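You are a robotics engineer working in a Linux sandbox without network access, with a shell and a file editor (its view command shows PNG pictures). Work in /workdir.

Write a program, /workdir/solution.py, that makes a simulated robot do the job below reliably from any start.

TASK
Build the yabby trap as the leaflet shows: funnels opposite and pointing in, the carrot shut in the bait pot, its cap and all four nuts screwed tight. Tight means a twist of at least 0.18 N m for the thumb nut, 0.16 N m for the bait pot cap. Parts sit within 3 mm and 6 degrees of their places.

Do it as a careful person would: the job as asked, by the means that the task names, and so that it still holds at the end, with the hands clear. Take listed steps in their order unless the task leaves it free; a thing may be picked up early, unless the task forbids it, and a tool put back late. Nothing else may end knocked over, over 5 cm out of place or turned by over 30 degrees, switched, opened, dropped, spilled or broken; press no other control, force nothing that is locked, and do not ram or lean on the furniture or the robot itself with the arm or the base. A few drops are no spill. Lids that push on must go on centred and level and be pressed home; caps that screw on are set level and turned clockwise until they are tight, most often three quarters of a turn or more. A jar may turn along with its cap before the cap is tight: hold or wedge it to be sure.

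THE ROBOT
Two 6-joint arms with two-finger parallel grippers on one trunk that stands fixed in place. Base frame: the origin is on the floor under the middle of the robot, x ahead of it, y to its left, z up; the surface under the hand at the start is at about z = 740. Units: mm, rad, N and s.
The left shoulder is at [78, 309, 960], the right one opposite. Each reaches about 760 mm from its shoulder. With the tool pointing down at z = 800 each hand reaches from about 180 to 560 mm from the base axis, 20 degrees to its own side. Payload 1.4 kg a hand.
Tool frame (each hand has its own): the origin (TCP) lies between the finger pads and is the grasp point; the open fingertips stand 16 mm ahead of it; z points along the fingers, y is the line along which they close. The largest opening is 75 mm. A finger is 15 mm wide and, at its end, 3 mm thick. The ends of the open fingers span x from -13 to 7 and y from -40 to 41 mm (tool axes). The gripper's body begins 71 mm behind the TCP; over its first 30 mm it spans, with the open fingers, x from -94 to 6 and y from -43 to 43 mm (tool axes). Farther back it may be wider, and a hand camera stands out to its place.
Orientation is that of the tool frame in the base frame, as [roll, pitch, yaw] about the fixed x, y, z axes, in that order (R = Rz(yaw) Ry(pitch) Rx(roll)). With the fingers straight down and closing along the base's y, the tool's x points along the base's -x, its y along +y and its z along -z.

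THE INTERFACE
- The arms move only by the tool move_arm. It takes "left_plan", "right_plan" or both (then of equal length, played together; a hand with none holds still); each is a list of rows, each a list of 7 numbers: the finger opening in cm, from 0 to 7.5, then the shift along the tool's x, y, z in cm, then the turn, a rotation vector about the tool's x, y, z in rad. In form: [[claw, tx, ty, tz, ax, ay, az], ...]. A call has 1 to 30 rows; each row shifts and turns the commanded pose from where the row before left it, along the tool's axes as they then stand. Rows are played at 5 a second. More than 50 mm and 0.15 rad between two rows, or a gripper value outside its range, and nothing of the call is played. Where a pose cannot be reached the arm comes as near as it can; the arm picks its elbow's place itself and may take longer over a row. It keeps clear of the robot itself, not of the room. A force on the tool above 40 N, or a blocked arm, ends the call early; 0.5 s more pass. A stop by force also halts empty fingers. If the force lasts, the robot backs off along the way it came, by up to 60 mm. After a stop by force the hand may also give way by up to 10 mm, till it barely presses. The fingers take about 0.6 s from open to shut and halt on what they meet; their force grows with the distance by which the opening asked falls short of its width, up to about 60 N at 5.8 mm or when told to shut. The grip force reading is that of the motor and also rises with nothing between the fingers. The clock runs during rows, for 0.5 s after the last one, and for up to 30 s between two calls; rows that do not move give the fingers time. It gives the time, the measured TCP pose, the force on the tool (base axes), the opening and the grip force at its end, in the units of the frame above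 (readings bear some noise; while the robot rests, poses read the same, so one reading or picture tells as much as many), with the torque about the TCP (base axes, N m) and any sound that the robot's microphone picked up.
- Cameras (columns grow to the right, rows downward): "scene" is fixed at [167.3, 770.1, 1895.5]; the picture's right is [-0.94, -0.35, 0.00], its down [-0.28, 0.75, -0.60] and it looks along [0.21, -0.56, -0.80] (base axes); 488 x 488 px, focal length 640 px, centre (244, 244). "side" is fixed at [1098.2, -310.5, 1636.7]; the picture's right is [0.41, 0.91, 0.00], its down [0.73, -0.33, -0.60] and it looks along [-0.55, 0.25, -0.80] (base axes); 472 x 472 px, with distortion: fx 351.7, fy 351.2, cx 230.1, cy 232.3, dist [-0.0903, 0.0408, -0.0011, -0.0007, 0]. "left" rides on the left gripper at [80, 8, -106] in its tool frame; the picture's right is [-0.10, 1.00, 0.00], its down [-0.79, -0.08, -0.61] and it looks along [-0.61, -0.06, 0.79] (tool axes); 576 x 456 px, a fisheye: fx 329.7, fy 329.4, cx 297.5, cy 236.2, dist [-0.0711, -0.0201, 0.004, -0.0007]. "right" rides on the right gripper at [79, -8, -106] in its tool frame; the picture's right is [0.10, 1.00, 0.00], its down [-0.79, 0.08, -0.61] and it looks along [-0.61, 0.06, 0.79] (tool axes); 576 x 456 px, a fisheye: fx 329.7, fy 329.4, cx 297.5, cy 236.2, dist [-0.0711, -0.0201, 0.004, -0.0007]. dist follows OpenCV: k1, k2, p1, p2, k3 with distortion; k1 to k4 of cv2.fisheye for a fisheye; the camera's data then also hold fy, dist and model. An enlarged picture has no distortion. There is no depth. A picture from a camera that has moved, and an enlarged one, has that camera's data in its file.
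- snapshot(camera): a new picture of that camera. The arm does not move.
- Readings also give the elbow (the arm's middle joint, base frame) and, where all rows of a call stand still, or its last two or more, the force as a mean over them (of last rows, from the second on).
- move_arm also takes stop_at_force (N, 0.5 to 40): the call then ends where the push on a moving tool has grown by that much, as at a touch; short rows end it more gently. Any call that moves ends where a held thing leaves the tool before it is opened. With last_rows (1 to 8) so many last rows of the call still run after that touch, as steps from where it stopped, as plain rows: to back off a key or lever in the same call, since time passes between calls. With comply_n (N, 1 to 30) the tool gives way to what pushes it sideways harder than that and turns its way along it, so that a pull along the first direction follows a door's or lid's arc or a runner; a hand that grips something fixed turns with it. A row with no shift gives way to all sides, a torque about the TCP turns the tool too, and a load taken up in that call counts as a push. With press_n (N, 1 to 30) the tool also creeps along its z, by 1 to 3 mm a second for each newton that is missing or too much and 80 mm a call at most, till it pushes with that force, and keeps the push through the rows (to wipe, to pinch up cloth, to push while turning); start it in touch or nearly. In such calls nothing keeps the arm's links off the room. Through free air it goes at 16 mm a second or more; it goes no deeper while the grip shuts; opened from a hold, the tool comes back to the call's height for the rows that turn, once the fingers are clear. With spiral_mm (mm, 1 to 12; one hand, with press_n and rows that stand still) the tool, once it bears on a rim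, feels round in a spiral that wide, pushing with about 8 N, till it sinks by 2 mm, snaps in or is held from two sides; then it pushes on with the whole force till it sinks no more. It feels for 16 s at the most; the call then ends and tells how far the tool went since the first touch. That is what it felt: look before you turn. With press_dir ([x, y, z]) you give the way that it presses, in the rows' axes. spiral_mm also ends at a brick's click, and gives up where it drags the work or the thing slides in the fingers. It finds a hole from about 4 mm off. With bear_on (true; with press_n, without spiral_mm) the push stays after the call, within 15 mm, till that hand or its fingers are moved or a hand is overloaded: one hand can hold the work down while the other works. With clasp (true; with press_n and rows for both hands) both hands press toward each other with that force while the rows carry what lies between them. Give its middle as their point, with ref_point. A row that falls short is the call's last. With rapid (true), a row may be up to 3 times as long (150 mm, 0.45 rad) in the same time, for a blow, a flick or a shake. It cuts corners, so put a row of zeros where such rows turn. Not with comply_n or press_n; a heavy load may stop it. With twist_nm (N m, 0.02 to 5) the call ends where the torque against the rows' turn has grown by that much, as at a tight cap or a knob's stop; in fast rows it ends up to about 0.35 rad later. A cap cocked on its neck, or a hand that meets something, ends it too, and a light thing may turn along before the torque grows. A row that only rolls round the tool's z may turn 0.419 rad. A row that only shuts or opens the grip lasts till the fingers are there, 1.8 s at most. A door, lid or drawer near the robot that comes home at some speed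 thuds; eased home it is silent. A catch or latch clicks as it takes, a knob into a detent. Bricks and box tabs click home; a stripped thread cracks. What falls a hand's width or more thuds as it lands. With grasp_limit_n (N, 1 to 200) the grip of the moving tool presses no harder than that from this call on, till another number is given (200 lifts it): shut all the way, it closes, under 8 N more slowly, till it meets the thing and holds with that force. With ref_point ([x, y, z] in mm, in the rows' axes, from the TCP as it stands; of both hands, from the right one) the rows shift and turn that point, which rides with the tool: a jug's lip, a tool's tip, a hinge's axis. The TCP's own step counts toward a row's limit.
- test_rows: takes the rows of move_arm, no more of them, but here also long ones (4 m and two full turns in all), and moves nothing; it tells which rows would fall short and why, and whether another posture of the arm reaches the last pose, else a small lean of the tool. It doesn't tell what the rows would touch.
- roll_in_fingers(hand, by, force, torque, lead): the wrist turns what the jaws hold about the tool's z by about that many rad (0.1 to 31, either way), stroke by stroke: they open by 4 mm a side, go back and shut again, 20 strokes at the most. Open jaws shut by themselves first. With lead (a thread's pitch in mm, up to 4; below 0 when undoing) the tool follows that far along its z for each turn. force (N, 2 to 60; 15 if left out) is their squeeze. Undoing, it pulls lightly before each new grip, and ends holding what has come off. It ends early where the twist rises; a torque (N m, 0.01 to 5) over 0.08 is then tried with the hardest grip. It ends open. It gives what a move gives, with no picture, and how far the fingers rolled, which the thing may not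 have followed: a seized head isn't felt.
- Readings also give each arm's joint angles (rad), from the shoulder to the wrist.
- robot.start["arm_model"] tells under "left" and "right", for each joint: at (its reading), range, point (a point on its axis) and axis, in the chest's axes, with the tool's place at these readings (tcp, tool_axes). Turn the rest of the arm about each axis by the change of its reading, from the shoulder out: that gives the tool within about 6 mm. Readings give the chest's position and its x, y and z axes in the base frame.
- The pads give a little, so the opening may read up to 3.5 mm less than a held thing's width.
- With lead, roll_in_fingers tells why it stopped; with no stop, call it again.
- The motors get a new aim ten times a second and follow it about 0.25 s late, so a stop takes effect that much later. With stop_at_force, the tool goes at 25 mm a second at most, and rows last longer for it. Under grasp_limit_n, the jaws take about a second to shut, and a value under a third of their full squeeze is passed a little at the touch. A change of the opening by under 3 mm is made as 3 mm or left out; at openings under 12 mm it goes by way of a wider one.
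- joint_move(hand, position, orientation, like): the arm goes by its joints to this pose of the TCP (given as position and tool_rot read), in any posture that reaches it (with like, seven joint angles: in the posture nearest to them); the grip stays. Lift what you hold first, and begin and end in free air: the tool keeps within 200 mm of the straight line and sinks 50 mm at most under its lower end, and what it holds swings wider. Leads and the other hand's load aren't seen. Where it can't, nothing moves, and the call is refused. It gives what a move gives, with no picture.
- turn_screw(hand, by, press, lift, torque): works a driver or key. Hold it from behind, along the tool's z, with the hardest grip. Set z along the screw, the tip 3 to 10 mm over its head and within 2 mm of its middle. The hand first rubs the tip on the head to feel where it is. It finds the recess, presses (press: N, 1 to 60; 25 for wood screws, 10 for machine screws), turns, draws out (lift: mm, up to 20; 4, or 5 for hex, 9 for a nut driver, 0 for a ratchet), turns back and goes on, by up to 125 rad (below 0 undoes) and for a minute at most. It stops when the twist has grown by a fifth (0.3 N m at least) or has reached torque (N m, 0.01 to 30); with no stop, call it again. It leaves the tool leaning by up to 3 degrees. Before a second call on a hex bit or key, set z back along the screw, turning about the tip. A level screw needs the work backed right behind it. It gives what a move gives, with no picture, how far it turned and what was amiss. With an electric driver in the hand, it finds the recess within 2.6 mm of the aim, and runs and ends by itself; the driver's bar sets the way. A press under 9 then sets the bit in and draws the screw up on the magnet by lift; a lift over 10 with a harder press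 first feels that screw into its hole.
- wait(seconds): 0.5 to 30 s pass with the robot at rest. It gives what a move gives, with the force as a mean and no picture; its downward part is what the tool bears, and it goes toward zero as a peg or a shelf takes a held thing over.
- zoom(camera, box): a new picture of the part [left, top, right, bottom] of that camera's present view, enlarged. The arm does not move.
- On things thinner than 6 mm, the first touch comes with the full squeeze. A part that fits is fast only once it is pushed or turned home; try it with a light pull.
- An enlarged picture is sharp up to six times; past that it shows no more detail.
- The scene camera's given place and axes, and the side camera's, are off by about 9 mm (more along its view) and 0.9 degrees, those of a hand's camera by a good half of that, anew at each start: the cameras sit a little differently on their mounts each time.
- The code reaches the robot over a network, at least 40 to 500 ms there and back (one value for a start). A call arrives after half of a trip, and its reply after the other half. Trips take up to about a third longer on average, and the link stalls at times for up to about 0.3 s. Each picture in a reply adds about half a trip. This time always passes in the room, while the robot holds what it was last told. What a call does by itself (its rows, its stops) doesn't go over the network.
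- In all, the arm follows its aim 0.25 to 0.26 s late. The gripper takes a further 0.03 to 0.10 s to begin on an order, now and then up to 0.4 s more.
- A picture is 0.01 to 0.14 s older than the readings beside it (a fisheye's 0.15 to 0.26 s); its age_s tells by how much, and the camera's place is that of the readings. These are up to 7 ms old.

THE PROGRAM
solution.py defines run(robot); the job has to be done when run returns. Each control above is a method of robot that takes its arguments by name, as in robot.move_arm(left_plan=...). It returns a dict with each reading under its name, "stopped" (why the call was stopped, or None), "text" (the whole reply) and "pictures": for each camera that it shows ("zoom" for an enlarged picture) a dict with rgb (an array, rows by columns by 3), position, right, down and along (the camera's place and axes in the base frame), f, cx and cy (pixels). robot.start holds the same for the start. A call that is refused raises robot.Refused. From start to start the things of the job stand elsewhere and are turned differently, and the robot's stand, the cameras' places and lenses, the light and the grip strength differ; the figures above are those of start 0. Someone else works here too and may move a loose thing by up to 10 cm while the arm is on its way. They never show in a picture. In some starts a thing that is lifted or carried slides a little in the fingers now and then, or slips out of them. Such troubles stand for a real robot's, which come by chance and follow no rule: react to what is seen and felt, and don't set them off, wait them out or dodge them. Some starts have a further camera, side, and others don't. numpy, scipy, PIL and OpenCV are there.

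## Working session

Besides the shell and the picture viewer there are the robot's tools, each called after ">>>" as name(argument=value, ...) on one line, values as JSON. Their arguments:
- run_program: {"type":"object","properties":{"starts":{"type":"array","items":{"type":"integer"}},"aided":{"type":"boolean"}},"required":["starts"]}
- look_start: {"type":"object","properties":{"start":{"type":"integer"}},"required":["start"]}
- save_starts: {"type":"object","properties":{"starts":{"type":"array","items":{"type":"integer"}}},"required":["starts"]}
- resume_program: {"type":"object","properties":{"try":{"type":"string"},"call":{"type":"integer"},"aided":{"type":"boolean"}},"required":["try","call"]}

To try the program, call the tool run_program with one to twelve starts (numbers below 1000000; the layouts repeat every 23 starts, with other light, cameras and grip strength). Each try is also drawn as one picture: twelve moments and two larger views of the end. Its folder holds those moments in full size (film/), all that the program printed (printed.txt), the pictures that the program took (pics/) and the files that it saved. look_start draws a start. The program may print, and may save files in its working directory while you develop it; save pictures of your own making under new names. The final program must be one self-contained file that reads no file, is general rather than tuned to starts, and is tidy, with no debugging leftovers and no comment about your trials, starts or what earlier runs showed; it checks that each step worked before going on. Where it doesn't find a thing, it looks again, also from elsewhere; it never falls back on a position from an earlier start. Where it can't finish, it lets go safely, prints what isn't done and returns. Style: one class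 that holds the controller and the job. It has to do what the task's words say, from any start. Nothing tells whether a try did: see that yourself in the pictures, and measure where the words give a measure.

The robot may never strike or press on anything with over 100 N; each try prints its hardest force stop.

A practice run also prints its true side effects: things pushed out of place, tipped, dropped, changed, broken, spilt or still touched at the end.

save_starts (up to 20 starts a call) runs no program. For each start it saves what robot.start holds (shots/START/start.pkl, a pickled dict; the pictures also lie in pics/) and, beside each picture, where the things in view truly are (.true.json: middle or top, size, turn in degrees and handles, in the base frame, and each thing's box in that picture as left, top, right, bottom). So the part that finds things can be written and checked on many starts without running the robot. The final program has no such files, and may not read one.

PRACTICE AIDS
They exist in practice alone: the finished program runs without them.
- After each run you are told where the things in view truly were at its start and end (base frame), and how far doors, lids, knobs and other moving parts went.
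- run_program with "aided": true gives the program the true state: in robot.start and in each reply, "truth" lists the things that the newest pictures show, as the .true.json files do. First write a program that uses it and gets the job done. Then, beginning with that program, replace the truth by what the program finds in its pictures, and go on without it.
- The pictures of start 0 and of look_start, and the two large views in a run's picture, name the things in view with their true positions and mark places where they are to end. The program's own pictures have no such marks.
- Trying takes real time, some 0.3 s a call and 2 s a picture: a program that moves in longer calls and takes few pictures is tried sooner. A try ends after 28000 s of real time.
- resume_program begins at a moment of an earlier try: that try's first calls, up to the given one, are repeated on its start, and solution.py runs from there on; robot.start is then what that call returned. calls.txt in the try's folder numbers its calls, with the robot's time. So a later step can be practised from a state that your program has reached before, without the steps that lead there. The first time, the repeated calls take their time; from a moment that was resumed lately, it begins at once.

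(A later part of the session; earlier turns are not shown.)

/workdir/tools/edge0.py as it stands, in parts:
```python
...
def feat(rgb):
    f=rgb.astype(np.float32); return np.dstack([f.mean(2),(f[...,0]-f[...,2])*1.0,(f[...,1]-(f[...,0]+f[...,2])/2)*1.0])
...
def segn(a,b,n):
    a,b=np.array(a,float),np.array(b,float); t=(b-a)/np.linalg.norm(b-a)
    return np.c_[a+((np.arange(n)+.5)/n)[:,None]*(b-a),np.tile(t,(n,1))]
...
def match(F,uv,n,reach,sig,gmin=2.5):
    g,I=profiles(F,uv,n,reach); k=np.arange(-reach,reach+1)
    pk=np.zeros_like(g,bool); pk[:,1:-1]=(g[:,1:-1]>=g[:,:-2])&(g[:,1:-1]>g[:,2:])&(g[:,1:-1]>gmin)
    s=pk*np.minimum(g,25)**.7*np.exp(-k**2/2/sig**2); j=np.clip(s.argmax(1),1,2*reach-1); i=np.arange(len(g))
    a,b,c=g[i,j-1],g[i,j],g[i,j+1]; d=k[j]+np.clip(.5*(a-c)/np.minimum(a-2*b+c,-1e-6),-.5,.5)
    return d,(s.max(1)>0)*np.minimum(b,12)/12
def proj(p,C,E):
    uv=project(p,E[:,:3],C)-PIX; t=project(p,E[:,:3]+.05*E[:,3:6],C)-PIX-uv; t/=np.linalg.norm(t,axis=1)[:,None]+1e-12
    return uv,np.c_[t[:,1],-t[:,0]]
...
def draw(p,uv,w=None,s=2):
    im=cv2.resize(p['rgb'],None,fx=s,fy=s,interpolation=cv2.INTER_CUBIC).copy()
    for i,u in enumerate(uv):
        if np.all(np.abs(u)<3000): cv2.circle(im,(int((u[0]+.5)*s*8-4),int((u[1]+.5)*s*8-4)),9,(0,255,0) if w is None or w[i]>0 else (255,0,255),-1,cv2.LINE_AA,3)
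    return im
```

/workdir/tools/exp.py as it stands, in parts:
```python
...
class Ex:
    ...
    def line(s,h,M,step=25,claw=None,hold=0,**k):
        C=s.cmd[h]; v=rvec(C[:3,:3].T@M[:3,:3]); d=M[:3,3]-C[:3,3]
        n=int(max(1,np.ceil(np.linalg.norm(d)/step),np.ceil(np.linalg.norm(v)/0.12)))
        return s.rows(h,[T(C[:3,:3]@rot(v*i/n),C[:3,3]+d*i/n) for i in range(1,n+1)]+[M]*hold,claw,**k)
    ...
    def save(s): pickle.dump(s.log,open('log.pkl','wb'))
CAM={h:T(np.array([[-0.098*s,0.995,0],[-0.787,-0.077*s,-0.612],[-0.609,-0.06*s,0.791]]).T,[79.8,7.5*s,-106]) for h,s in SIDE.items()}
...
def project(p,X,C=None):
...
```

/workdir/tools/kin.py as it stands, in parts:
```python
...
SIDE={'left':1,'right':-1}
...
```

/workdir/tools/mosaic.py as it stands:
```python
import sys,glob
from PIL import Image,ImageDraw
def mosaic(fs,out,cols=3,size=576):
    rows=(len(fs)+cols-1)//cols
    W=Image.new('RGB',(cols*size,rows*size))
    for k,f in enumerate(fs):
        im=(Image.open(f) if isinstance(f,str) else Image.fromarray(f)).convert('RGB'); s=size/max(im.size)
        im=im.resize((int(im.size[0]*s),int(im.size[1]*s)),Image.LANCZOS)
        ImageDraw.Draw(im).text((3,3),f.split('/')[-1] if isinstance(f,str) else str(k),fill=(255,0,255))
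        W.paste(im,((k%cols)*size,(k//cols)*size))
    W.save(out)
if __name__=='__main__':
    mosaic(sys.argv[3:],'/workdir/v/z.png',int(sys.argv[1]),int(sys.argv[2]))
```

View /workdir/v/z.png

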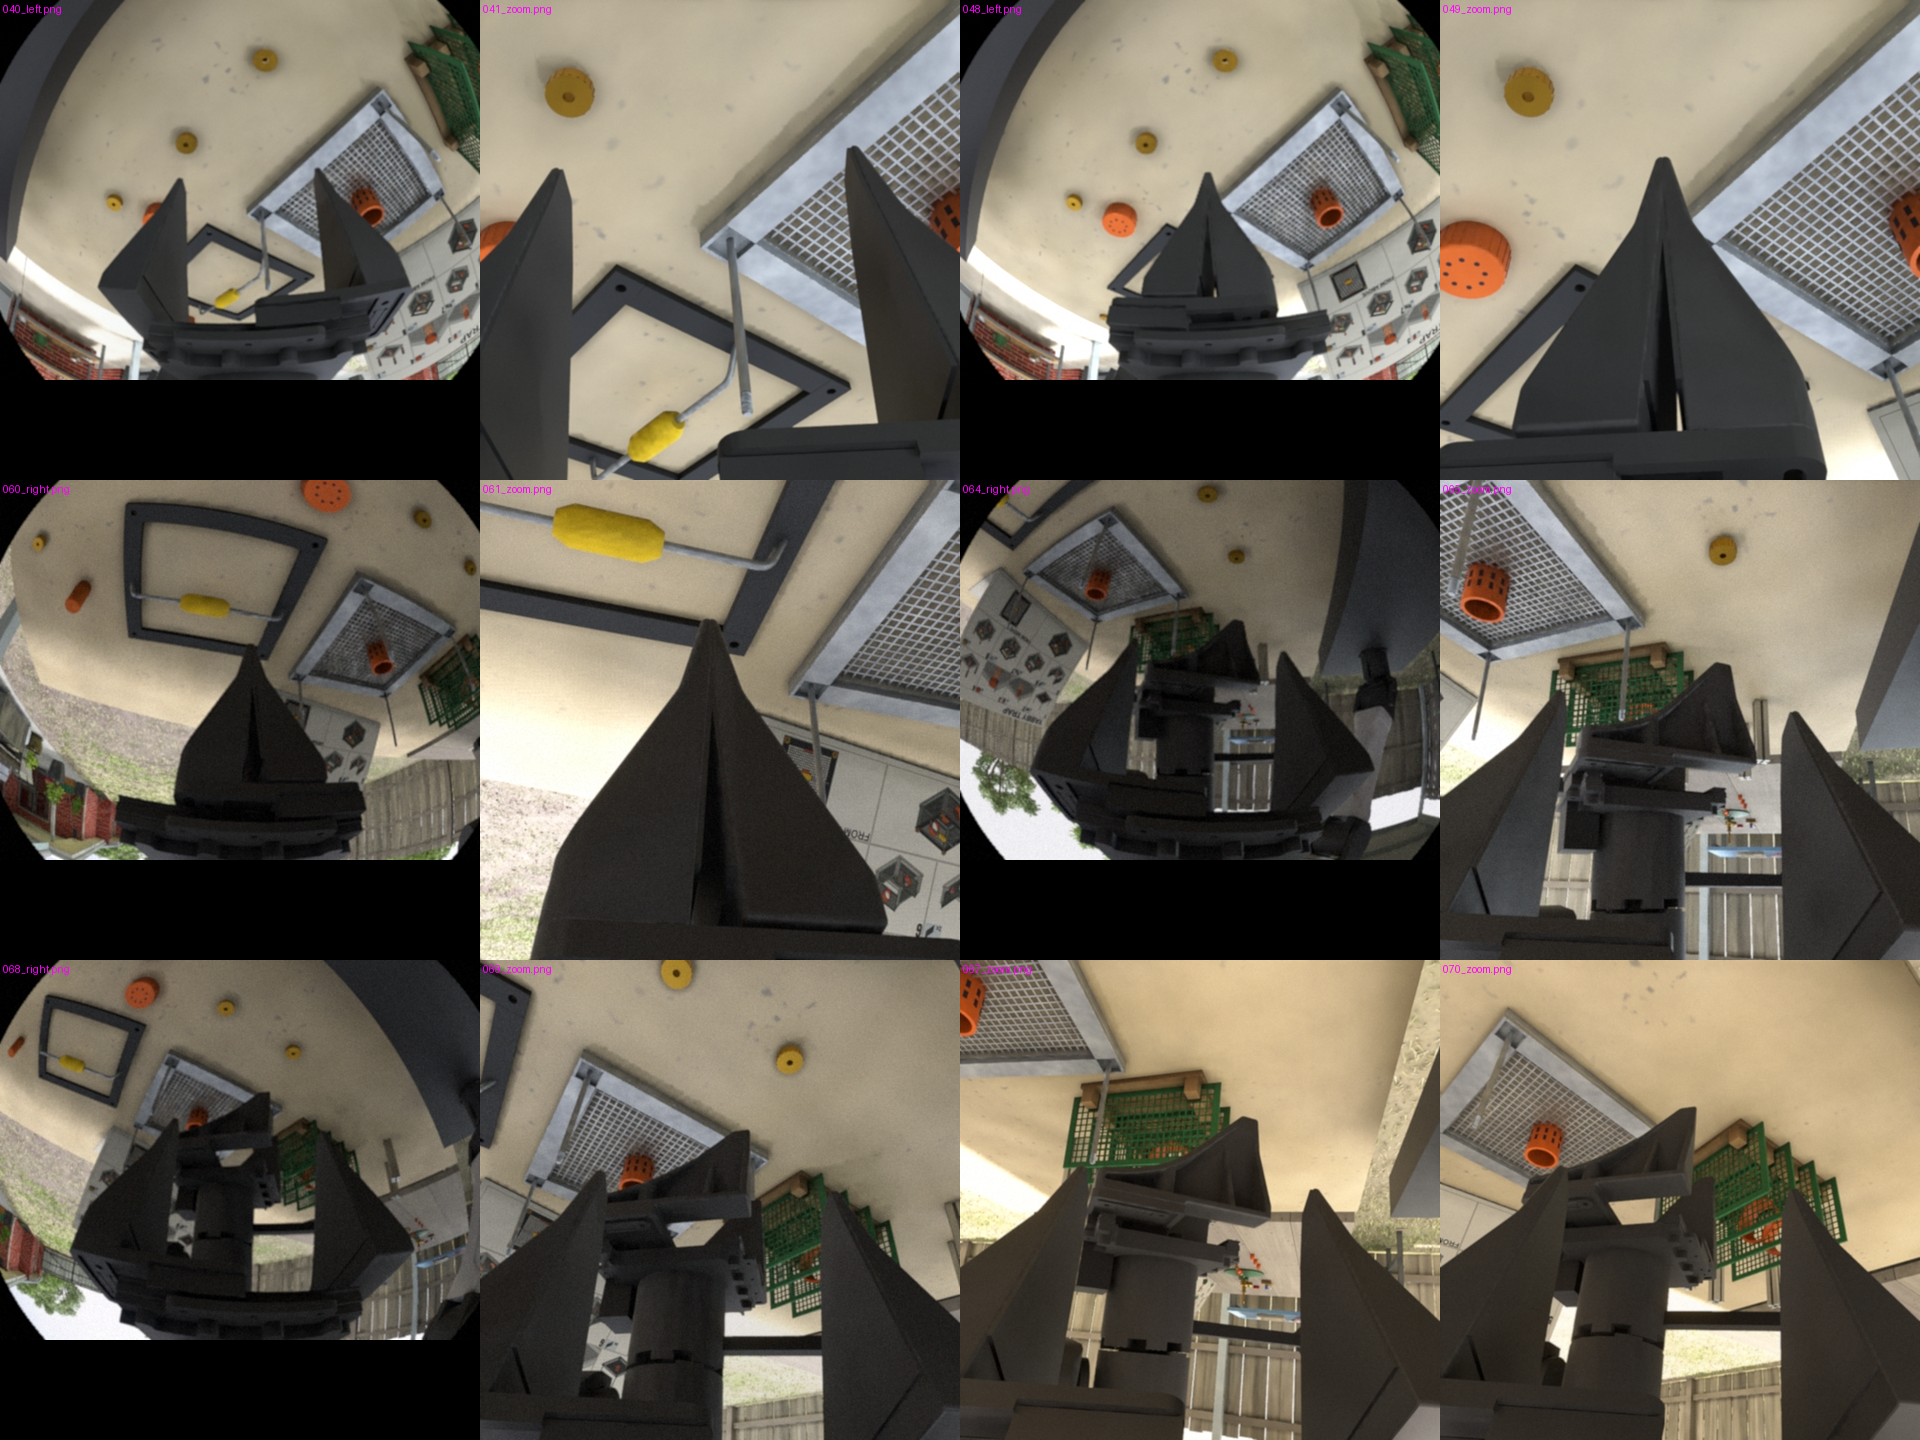

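```bash
cd /workdir; cat > tools/grid.py <<'E'
import cv2,numpy as np
def gridded(rgb,box,s,gamma=1.0,step=20):
    x0,y0,x1,y1=box; im=(255*(rgb[y0:y1,x0:x1]/255.)**gamma).astype(np.uint8); im=cv2.resize(im,None,fx=s,fy=s,interpolation=cv2.INTER_CUBIC)
    for x in range((x0//step+1)*step,x1,step):
        cv2.line(im,(int((x-x0)*s),0),(int((x-x0)*s),8),(255,0,0),1); cv2.putText(im,str(x),(int((x-x0)*s)-12,20),0,.38,(255,0,0),1)
        for y in range((y0//step+1)*step,y1,step): cv2.circle(im,(int((x-x0)*s),int((y-y0)*s)),1,(255,0,0),-1)
    for y in range((y0//step+1)*step,y1,step): cv2.putText(im,str(y),(2,int((y-y0)*s)+4),0,.38,(255,0,0),1)
    return im
E
cd tools; python3 -c "
from exp import *; from grid import *
from PIL import Image
L=pickle.load(open('../runs/008_start5/log.pkl','rb'))
A=[l for l in L if l['tag']=='fing' and l['cam']=='left']
print([l['r']['left_finger_gap'] for l in A])
ims=[gridded(l['pic']['rgb'],(80,160,520,456),2.2,.5) for l in A]
Image.fromarray(np.vstack([np.hstack(ims[:2]),np.hstack(ims[2:])])).save('../v/z.png')"
```

```text
[74.9, 49.9, 25.0, 0.0]
```

View /workdir/v/z.png

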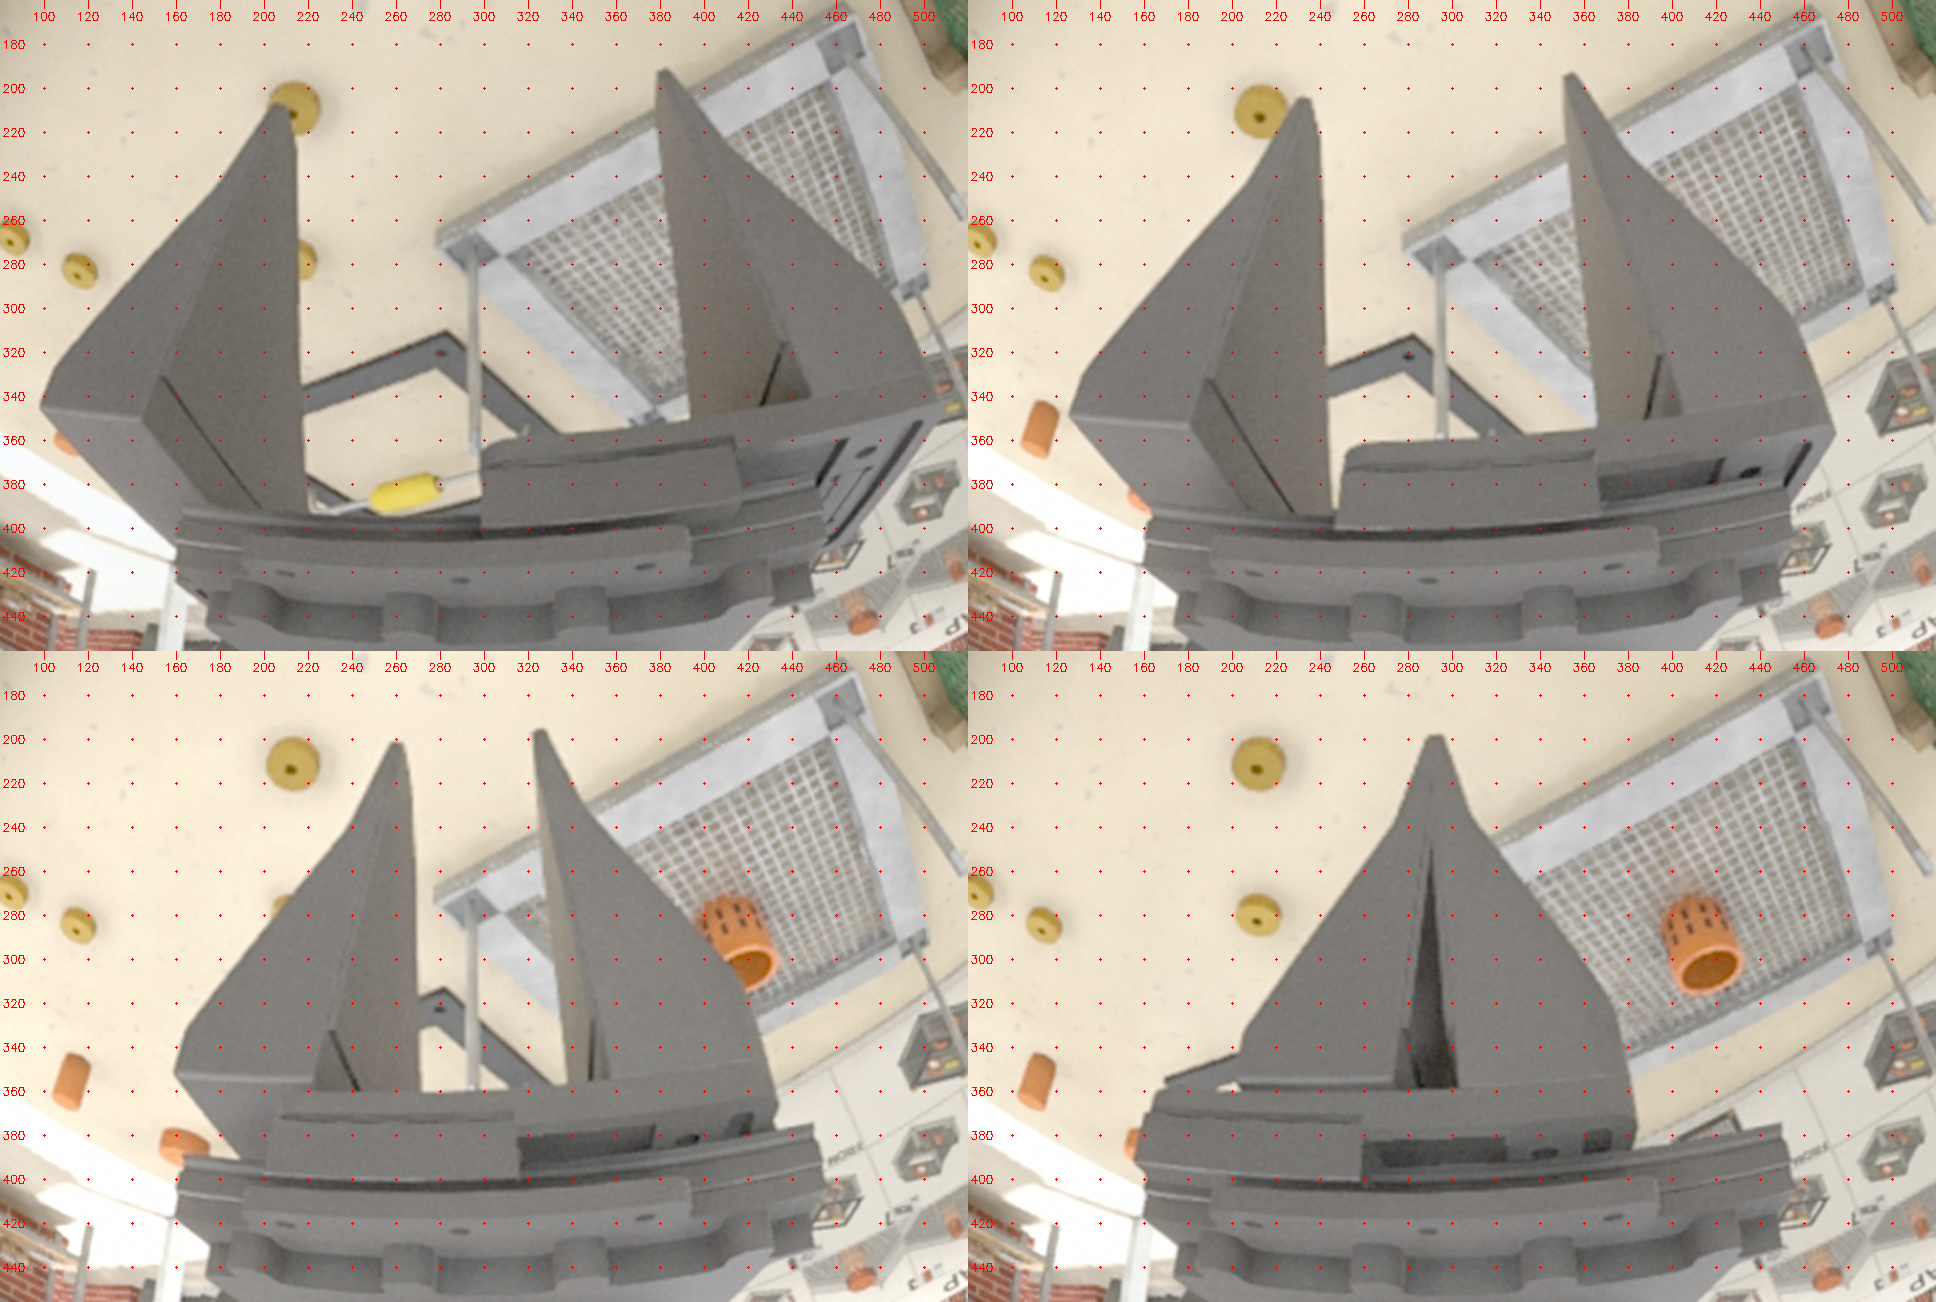

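```bash
cd /workdir/tools; cat > f1.py <<'E'
from edge0 import *
L=pickle.load(open('../runs/008_start5/log.pkl','rb'))
p=[l for l in L if l['tag']=='fing' and l['cam']=='left'][0]['pic']
def px(X,Y): return np.array([80+(X%968)/2.2,160+(Y%651)/2.2])
D={('tipo',-1):[(272,105),(1297,98),(390,744),(1427,737)],('tipi',-1):[(284,104),(1309,98),(402,742),(1436,735)],('knee',-1):[(218,190),(1252,180),(352,826),(1398,822)],
('sh',-1):[(55,372),(1082,375),(187,1030),(1247,1027)],('bo',-1):[(40,407),(1070,415),(175,1073)],('bi',-1):[(143,417),(1190,423),(317,1078),(1395,1082)],('back',-1):[(297,150),(1320,143),(413,790)],
('tipo',1):[(668,69),(1575,73),(546,730),(1443,736)],('knee',1):[(722,146),(1627,157),(590,812),(1470,818)],('sh',1):[(900,305),(1795,318),(752,985),(1617,1000)],('bo',1):[(940,402),(1834,432),(778,1104),(1636,1122)],
('rack',1):[(482,455),(1344,458),(268,1112),(1152,1110)]}
for (n,s),o in D.items():
    r=least_squares(lambda x:np.concatenate([project(p,x+[0,s*g/2,0],CAM['left'])[0]-px(*u) for g,u in zip((75,50,25,0),o)]),[0,0,0]); print(n,s,r.x,np.abs(r.fun).max().round(1))
for n,u in dict(rail_l=(175,545),rail_r=(815,495),fl=(245,535),fr=(690,530)).items():
    print(n,[least_squares(lambda x:project(p,[x[0],x[1],z],CAM['left'])[0]-px(*u),[0,0]).x for z in (-64,-71)])
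E
python3 f1.py
python3 -c "
from exp import *; from mosaic import mosaic
import cv2
from PIL import Image
ims=[]
for h in SIDE:
    M=np.mean([pickle.load(open(f'../shots/{i}/start.pkl','rb'))['pictures'][h]['rgb'].max(2)<85 for i in range(26)],0)
    ims.append(cv2.resize((M*255).astype(np.uint8),None,fx=1.6,fy=1.6))
Image.fromarray(np.hstack(ims)).save('../v/z.png')"
```

```text
tipo -1 [ 9.09 -3.53 11.5 ] 1.1
tipi -1 [ 7.57 -1.85 14.09] 0.6
knee -1 [  8.96  -7.52 -13.77] 1.4
sh -1 [  9.97 -24.71 -55.59] 2.1
bo -1 [  7.21 -26.96 -61.08] 0.1
bi -1 [ 10.34  -5.4  -62.88] 1.7
back -1 [-3.89 -1.76 13.95] 0.5
tipo 1 [ 8.39  0.23 13.06] 1.6
knee 1 [  6.84   5.09 -11.52] 3.3
sh 1 [  7.19  22.34 -51.03] 3.2
bo 1 [  7.9   21.63 -69.54] 3.0
rack 1 [  8.08 -36.6  -66.2 ] 3.0
rail_l [array([-34.43, -59.77]), array([-15.39, -48.56])]
rail_r [array([-22.6 ,  50.64]), array([-5.54, 43.45])]
fl [array([-24.03, -40.85]), array([ -6.73, -32.79])]
fr [array([-27.18,  30.23]), array([-9.35, 26.44])]
```

View /workdir/v/z.png

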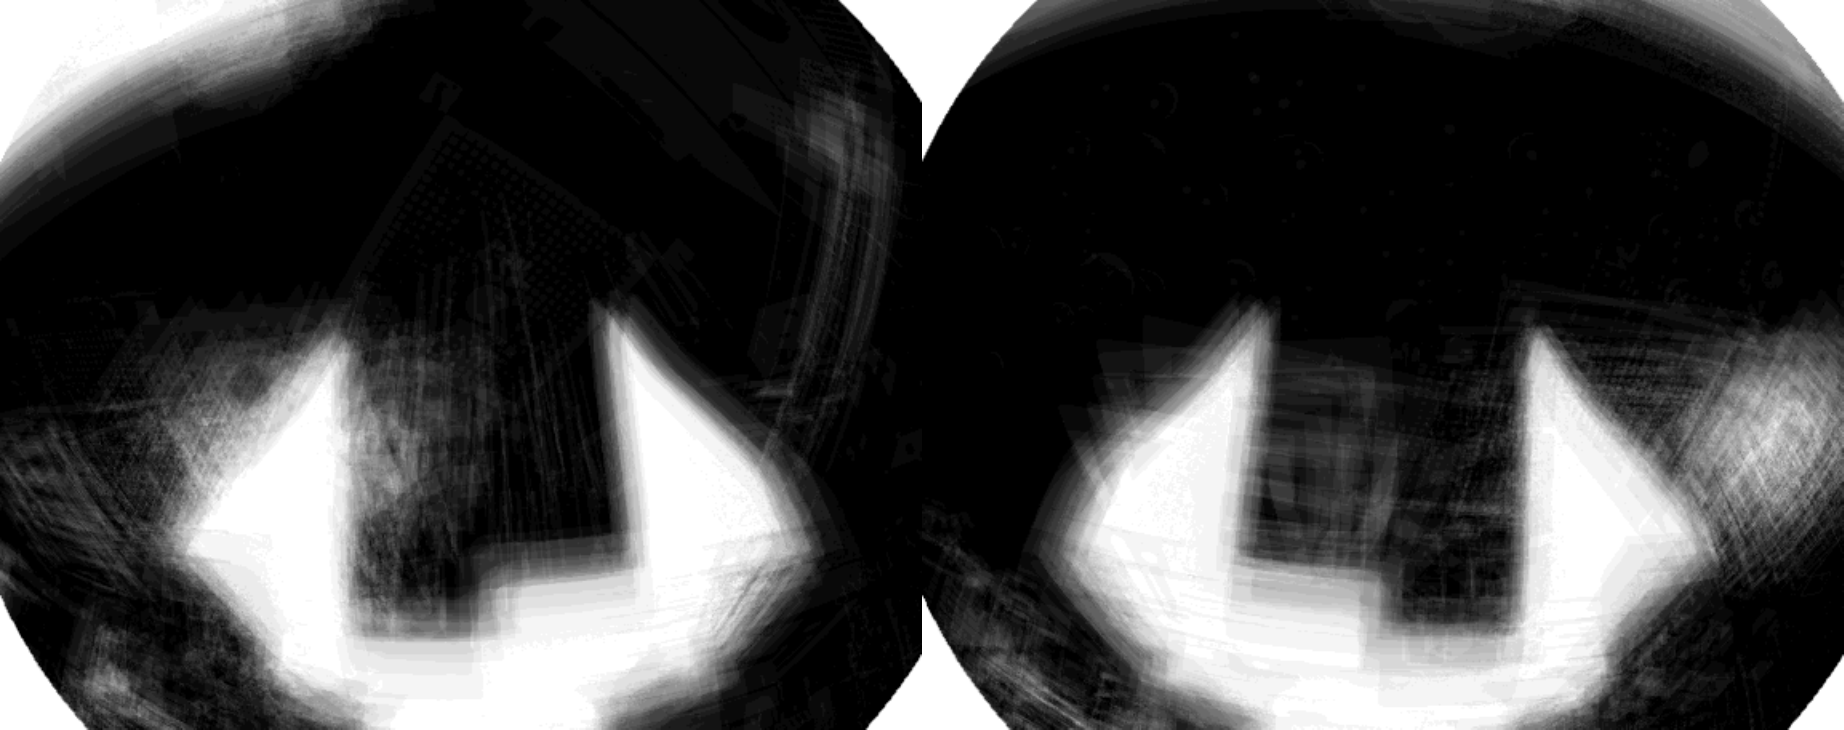

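```bash
cd /workdir/tools; cat > f2.py <<'E'
from edge0 import *
from mosaic import mosaic
ZS=[15.9,5,-12,-25,-40,-52,-62]
g0=dict(xf=7.5,zt=15,y0=2.5,y1=3.5,y2=6.5,y3=12,y4=18.5,y5=24,y6=25.5,xb=-6,yb=0,yc=2,zc=-25,sl=0)
def edges(g,gap):
    out=[]
    for s in (-1,1):
        P=[[g['xf']+g['sl']*(16-z)/80,s*(gap/2+g['y%d'%i]),g['zt'] if i==0 else z] for i,z in enumerate(ZS)]
        out+=[segn(a,b,5) for a,b in zip(P,P[1:])]
        a=[g['xf'],s*(gap/2+g['yb']),g['zt']]
        out.append(segn(a,P[0],2))
        if gap>20:
            b=[g['xb'],s*(gap/2+g['yb']),g['zt']]
            out+=[segn(a,b,5),segn(b,[-50,s*(gap/2+g['yc']),g['zc']],14)]
    return np.vstack(out)
V=[]
def prep(p):
    p=dict(p); p['cx']-=.5; p['cy']-=.5; p['F']=feat(p['rgb']); return p
for i in range(26):
    s=pickle.load(open(f'../shots/{i}/start.pkl','rb'))
    if i in (1,2,5): L=pickle.load(open(f'../runs/008_start{i}/log.pkl','rb'))
    for h in SIDE:
        ps=[(prep(s['pictures'][h]),75)]
        if i in (1,2,5): ps+=[(prep(l['pic']),l['r'][h+'_finger_gap']) for l in L if l['tag'][:4]=='fing' and l['cam']==h]
        V.append(dict(h=h,i=i,ps=ps,x=np.zeros(6)))
g=dict(g0); free=list(g0); pr=np.array([.007]*3+[3.5]*3)
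cam=lambda v,x:CAM[v['h']]@T(rot(x[:3]),x[3:])
for v in V:
    p=v['ps'][0][0]; E=edges(g,75); uv=project(p,E[:,:3],CAM[v['h']]); G=cv2.GaussianBlur(p['F'][...,0],(0,0),1); G=np.hypot(cv2.Sobel(G,-1,1,0),cv2.Sobel(G,-1,0,1))**.5
    j=uv.round().astype(int); sc=[(G[j[:,1]+b,j[:,0]+a].sum(),a,b) for a in range(-25,26) for b in range(-25,26)]; _,a,b=max(sc); v['x'][3:5]=-np.array([a,b])*.37
for it in range(22):
    sched=(10,5) if it<4 else (6,3) if it<9 else (4,1.5)
    Hs=np.eye(len(free))*.02; bs=np.zeros(len(free)); st=[]; rs=[]
    for v in V:
        JC,JG,D,W=[],[],[],[]
        for p,gap in v['ps']:
            E=edges(g,gap); C=cam(v,v['x']); uv,n=proj(p,C,E); d,w=match(p['F'],uv,n,*sched); w=w/(1+(d/(sched[1]*.5))**2)*((uv>4)&(uv<np.array(p['rgb'].shape[1::-1])-5)).all(1)
            f=lambda C,E:((project(p,E[:,:3],C)-uv)*n).sum(1)
            JC.append(np.array([f(cam(v,v['x']+e),E)/1e-4 for e in np.eye(6)*1e-4]).T); JG.append(np.array([f(C,edges({**g,k:g[k]+1e-3},gap))/1e-3 for k in free]).T); D.append(d); W.append(w*2)
        Jc,Jg,d,w=map(np.concatenate,(JC,JG,D,W)); rs.append(np.median(np.abs(d)))
        A=np.linalg.inv(Jc.T@(w[:,None]*Jc)+np.diag(pr**-2.)); Bm=Jc.T@(w[:,None]*Jg); bc=Jc.T@(w*d)-v['x']/pr**2
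        Hs+=Jg.T@(w[:,None]*Jg)-Bm.T@A@Bm; bs+=Jg.T@(w*d)-Bm.T@A@bc; st.append((A,Bm,bc))
    dg=np.linalg.solve(Hs,bs)*(it>1)
    for k,x in zip(free,dg): g[k]+=x
    for v,(A,Bm,bc) in zip(V,st): v['x']=v['x']+A@(bc-Bm@dg)
print({k:round(float(x),2) for k,x in g.items()}); print(np.array(rs))
X=np.array([v['x'] for v in V])*[1000,1000,1000,1,1,1]; print(X[::2].mean(0),X[1::2].mean(0),X.std(0)); print(X[38:40], X[2:6],X[10:12])
mosaic([draw(p,project(p,edges(g,gap)[:,:3],cam(v,v['x']))) for v,k in ((V[10],2),(V[11],6),(V[38],0),(V[45],0)) for p,gap in [v['ps'][k]]],'../v/z.png',2,700)
E
time python3 f2.py
```

```text
{'xf': 7.87, 'zt': 14.87, 'y0': 1.75, 'y1': 3.44, 'y2': 6.34, 'y3': 11.63, 'y4': 17.79, 'y5': 22.43, 'y6': 22.71, 'xb': -5.36, 'yb': -0.81, 'yc': 1.94, 'zc': -33.2, 'sl': 0.89}
[0.19 0.14 0.5  0.53 0.49 0.43 0.19 0.16 0.13 0.18 0.51 0.5  0.16 0.2  0.17 0.16 0.15 0.13 0.15 0.21 0.2  0.2  0.19 0.18 1.01 0.15 0.2  0.17 0.6  0.14 0.19 0.2  0.2  0.13 0.15 0.19 0.19 0.24 0.17
 0.11 0.14 0.23 0.18 0.19 0.16 0.17 0.24 0.18 0.17 0.19 0.2  0.18]
[-0.16  0.32 -2.37  0.61 -0.84  0.33] [ 1.23  0.37 -0.4  -0.33 -1.5   2.54] [5.41 5.05 6.29 2.73 3.18 5.62]
[[ 2.34  3.92 -2.69  2.93  1.04  7.2 ]
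 [ 3.87  7.41  0.89  2.87  0.99  9.66]] [[  8.18   6.02  -9.87  -1.17  -2.49  -7.35]
 [ -5.01   6.39  -0.97  -1.98  -1.19   4.31]
 [ -0.64  -3.96 -13.81   1.35   4.75   1.89]
 [  3.34   0.09  -3.32  -0.89  -1.35  -3.41]] [[ 11.03  -1.39  -0.12   1.84   0.71   2.59]
 [  5.49 -10.39 -12.44   0.38   1.41   4.36]]
real	0m12.323s
user	0m12.170s
sys	0m0.352s
```

View /workdir/v/z.png

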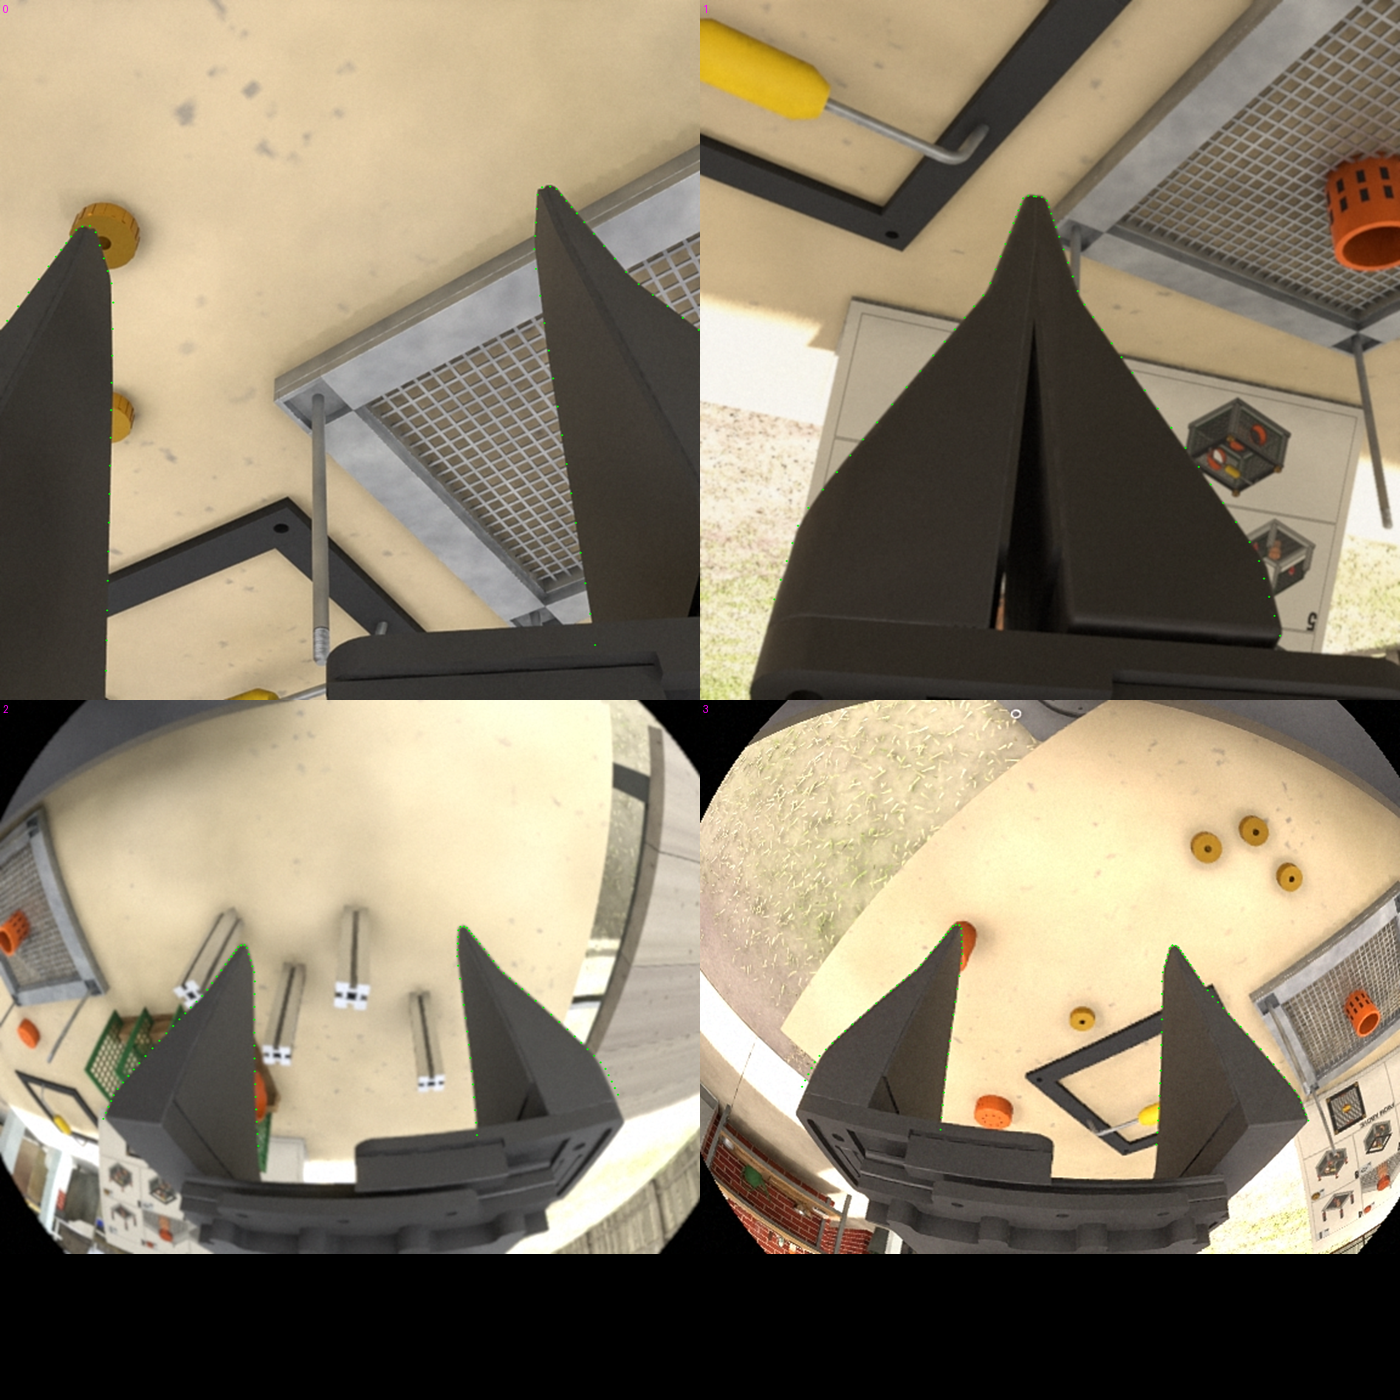

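```bash
cd /workdir/tools; cat > env.py <<'E'
from exp import *
from mosaic import mosaic
from scipy.optimize import least_squares
S={i:pickle.load(open(f'../shots/{i}/start.pkl','rb'))['pictures'] for i in range(26)}
def tri(obs):
    r=least_squares(lambda x:np.concatenate([project(S[i][c],x)[0]-u for i,c,u in obs]),[100,0,900]); return r.x,r.fun
def onz(i,c,u,z): return least_squares(lambda x:project(S[i][c],[*x,z])[0]-u,[400,0]).x
print('front left top',tri([(19,'scene',(303,97)),(22,'scene',(1178-980,264)),(10,'scene',(1293-980,1118-980)),(22,'side',(290,660-490))]))
print('front right top',tri([(19,'scene',(23,238)),(19,'side',(742-490,392)),(10,'scene',(1035-980,1203-980))]))
print('back left top',tri([(19,'scene',(268,58)),(22,'scene',(1183-980,354))]))
print('front left bottom',tri([(19,'scene',(301,120)),(10,'scene',(1290-980,1138-980))]))
for i,c,us in [(19,'side',[(700-490,68),(837-490,487),(977-490,325),(557-490,178)]),(0,'side',[(364,129),(380,470),(10,260),(5,470)]),(22,'side',[(88,718-490),(0,900-490),(278,628-490),(440,645-490)]),(22,'scene',[(1430-980,172),(1215-980,487),(1355-980,290)]),(0,'scene',[(133,16),(425,79),(320,450)])]:
    print(i,[onz(i,c,u,740) for u in us])
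print('leaf',tri([(19,'scene',(308,353)),(19,'side',(797-490,219))]),onz(0,'scene',(52,291),740),onz(0,'scene',(163,170),740),onz(9,'scene',(290,130),740),onz(9,'scene',(385,218),740))
E
python3 env.py
```

```text
front left top (array([163.16, 433.1 , 853.18]), array([-1.83,  7.26, -4.85, -1.87,  4.13,  0.8 , -8.67, -5.84]))
front right top (array([ 137.18, -443.66,  867.6 ]), array([ -4.8 ,   7.75, -11.24,  -8.79,  -3.44,   1.63]))
back left top (array([-69.69, 434.33, 872.26]), array([-16.59,   6.76,  -8.33,  -4.62]))
front left bottom (array([142.04, 449.87, 766.16]), array([-3.35,  1.93,  3.91, -1.92]))
19 [array([977.09, 732.57]), array([ 196.3 , -795.08]), array([ 858.85, -750.61]), array([193.63, 579.49])]
0 [array([228.18, 701.22]), array([1211.83,   -3.8 ]), array([ 303.25, -697.5 ]), array([ 875.3 , -749.43])]
22 [array([  36.8 , -204.06]), array([ 528.4 , -477.03]), array([-217.94,  703.37]), array([ 256.73, 1236.63])]
22 [array([ 612.2 , -403.41]), array([-244.33,  384.79]), array([139.36,  17.44])]
0 [array([1089.42, -733.81]), array([ 194.94, -749.13]), array([175.61, 352.19])]
leaf (array([721.63, -83.2 , 746.58]), array([-3.06,  3.82, -5.18, -5.48])) [807.66 223.37] [ 733.5  -179.95] [709.02 533.51] [823.43 127.69]
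```

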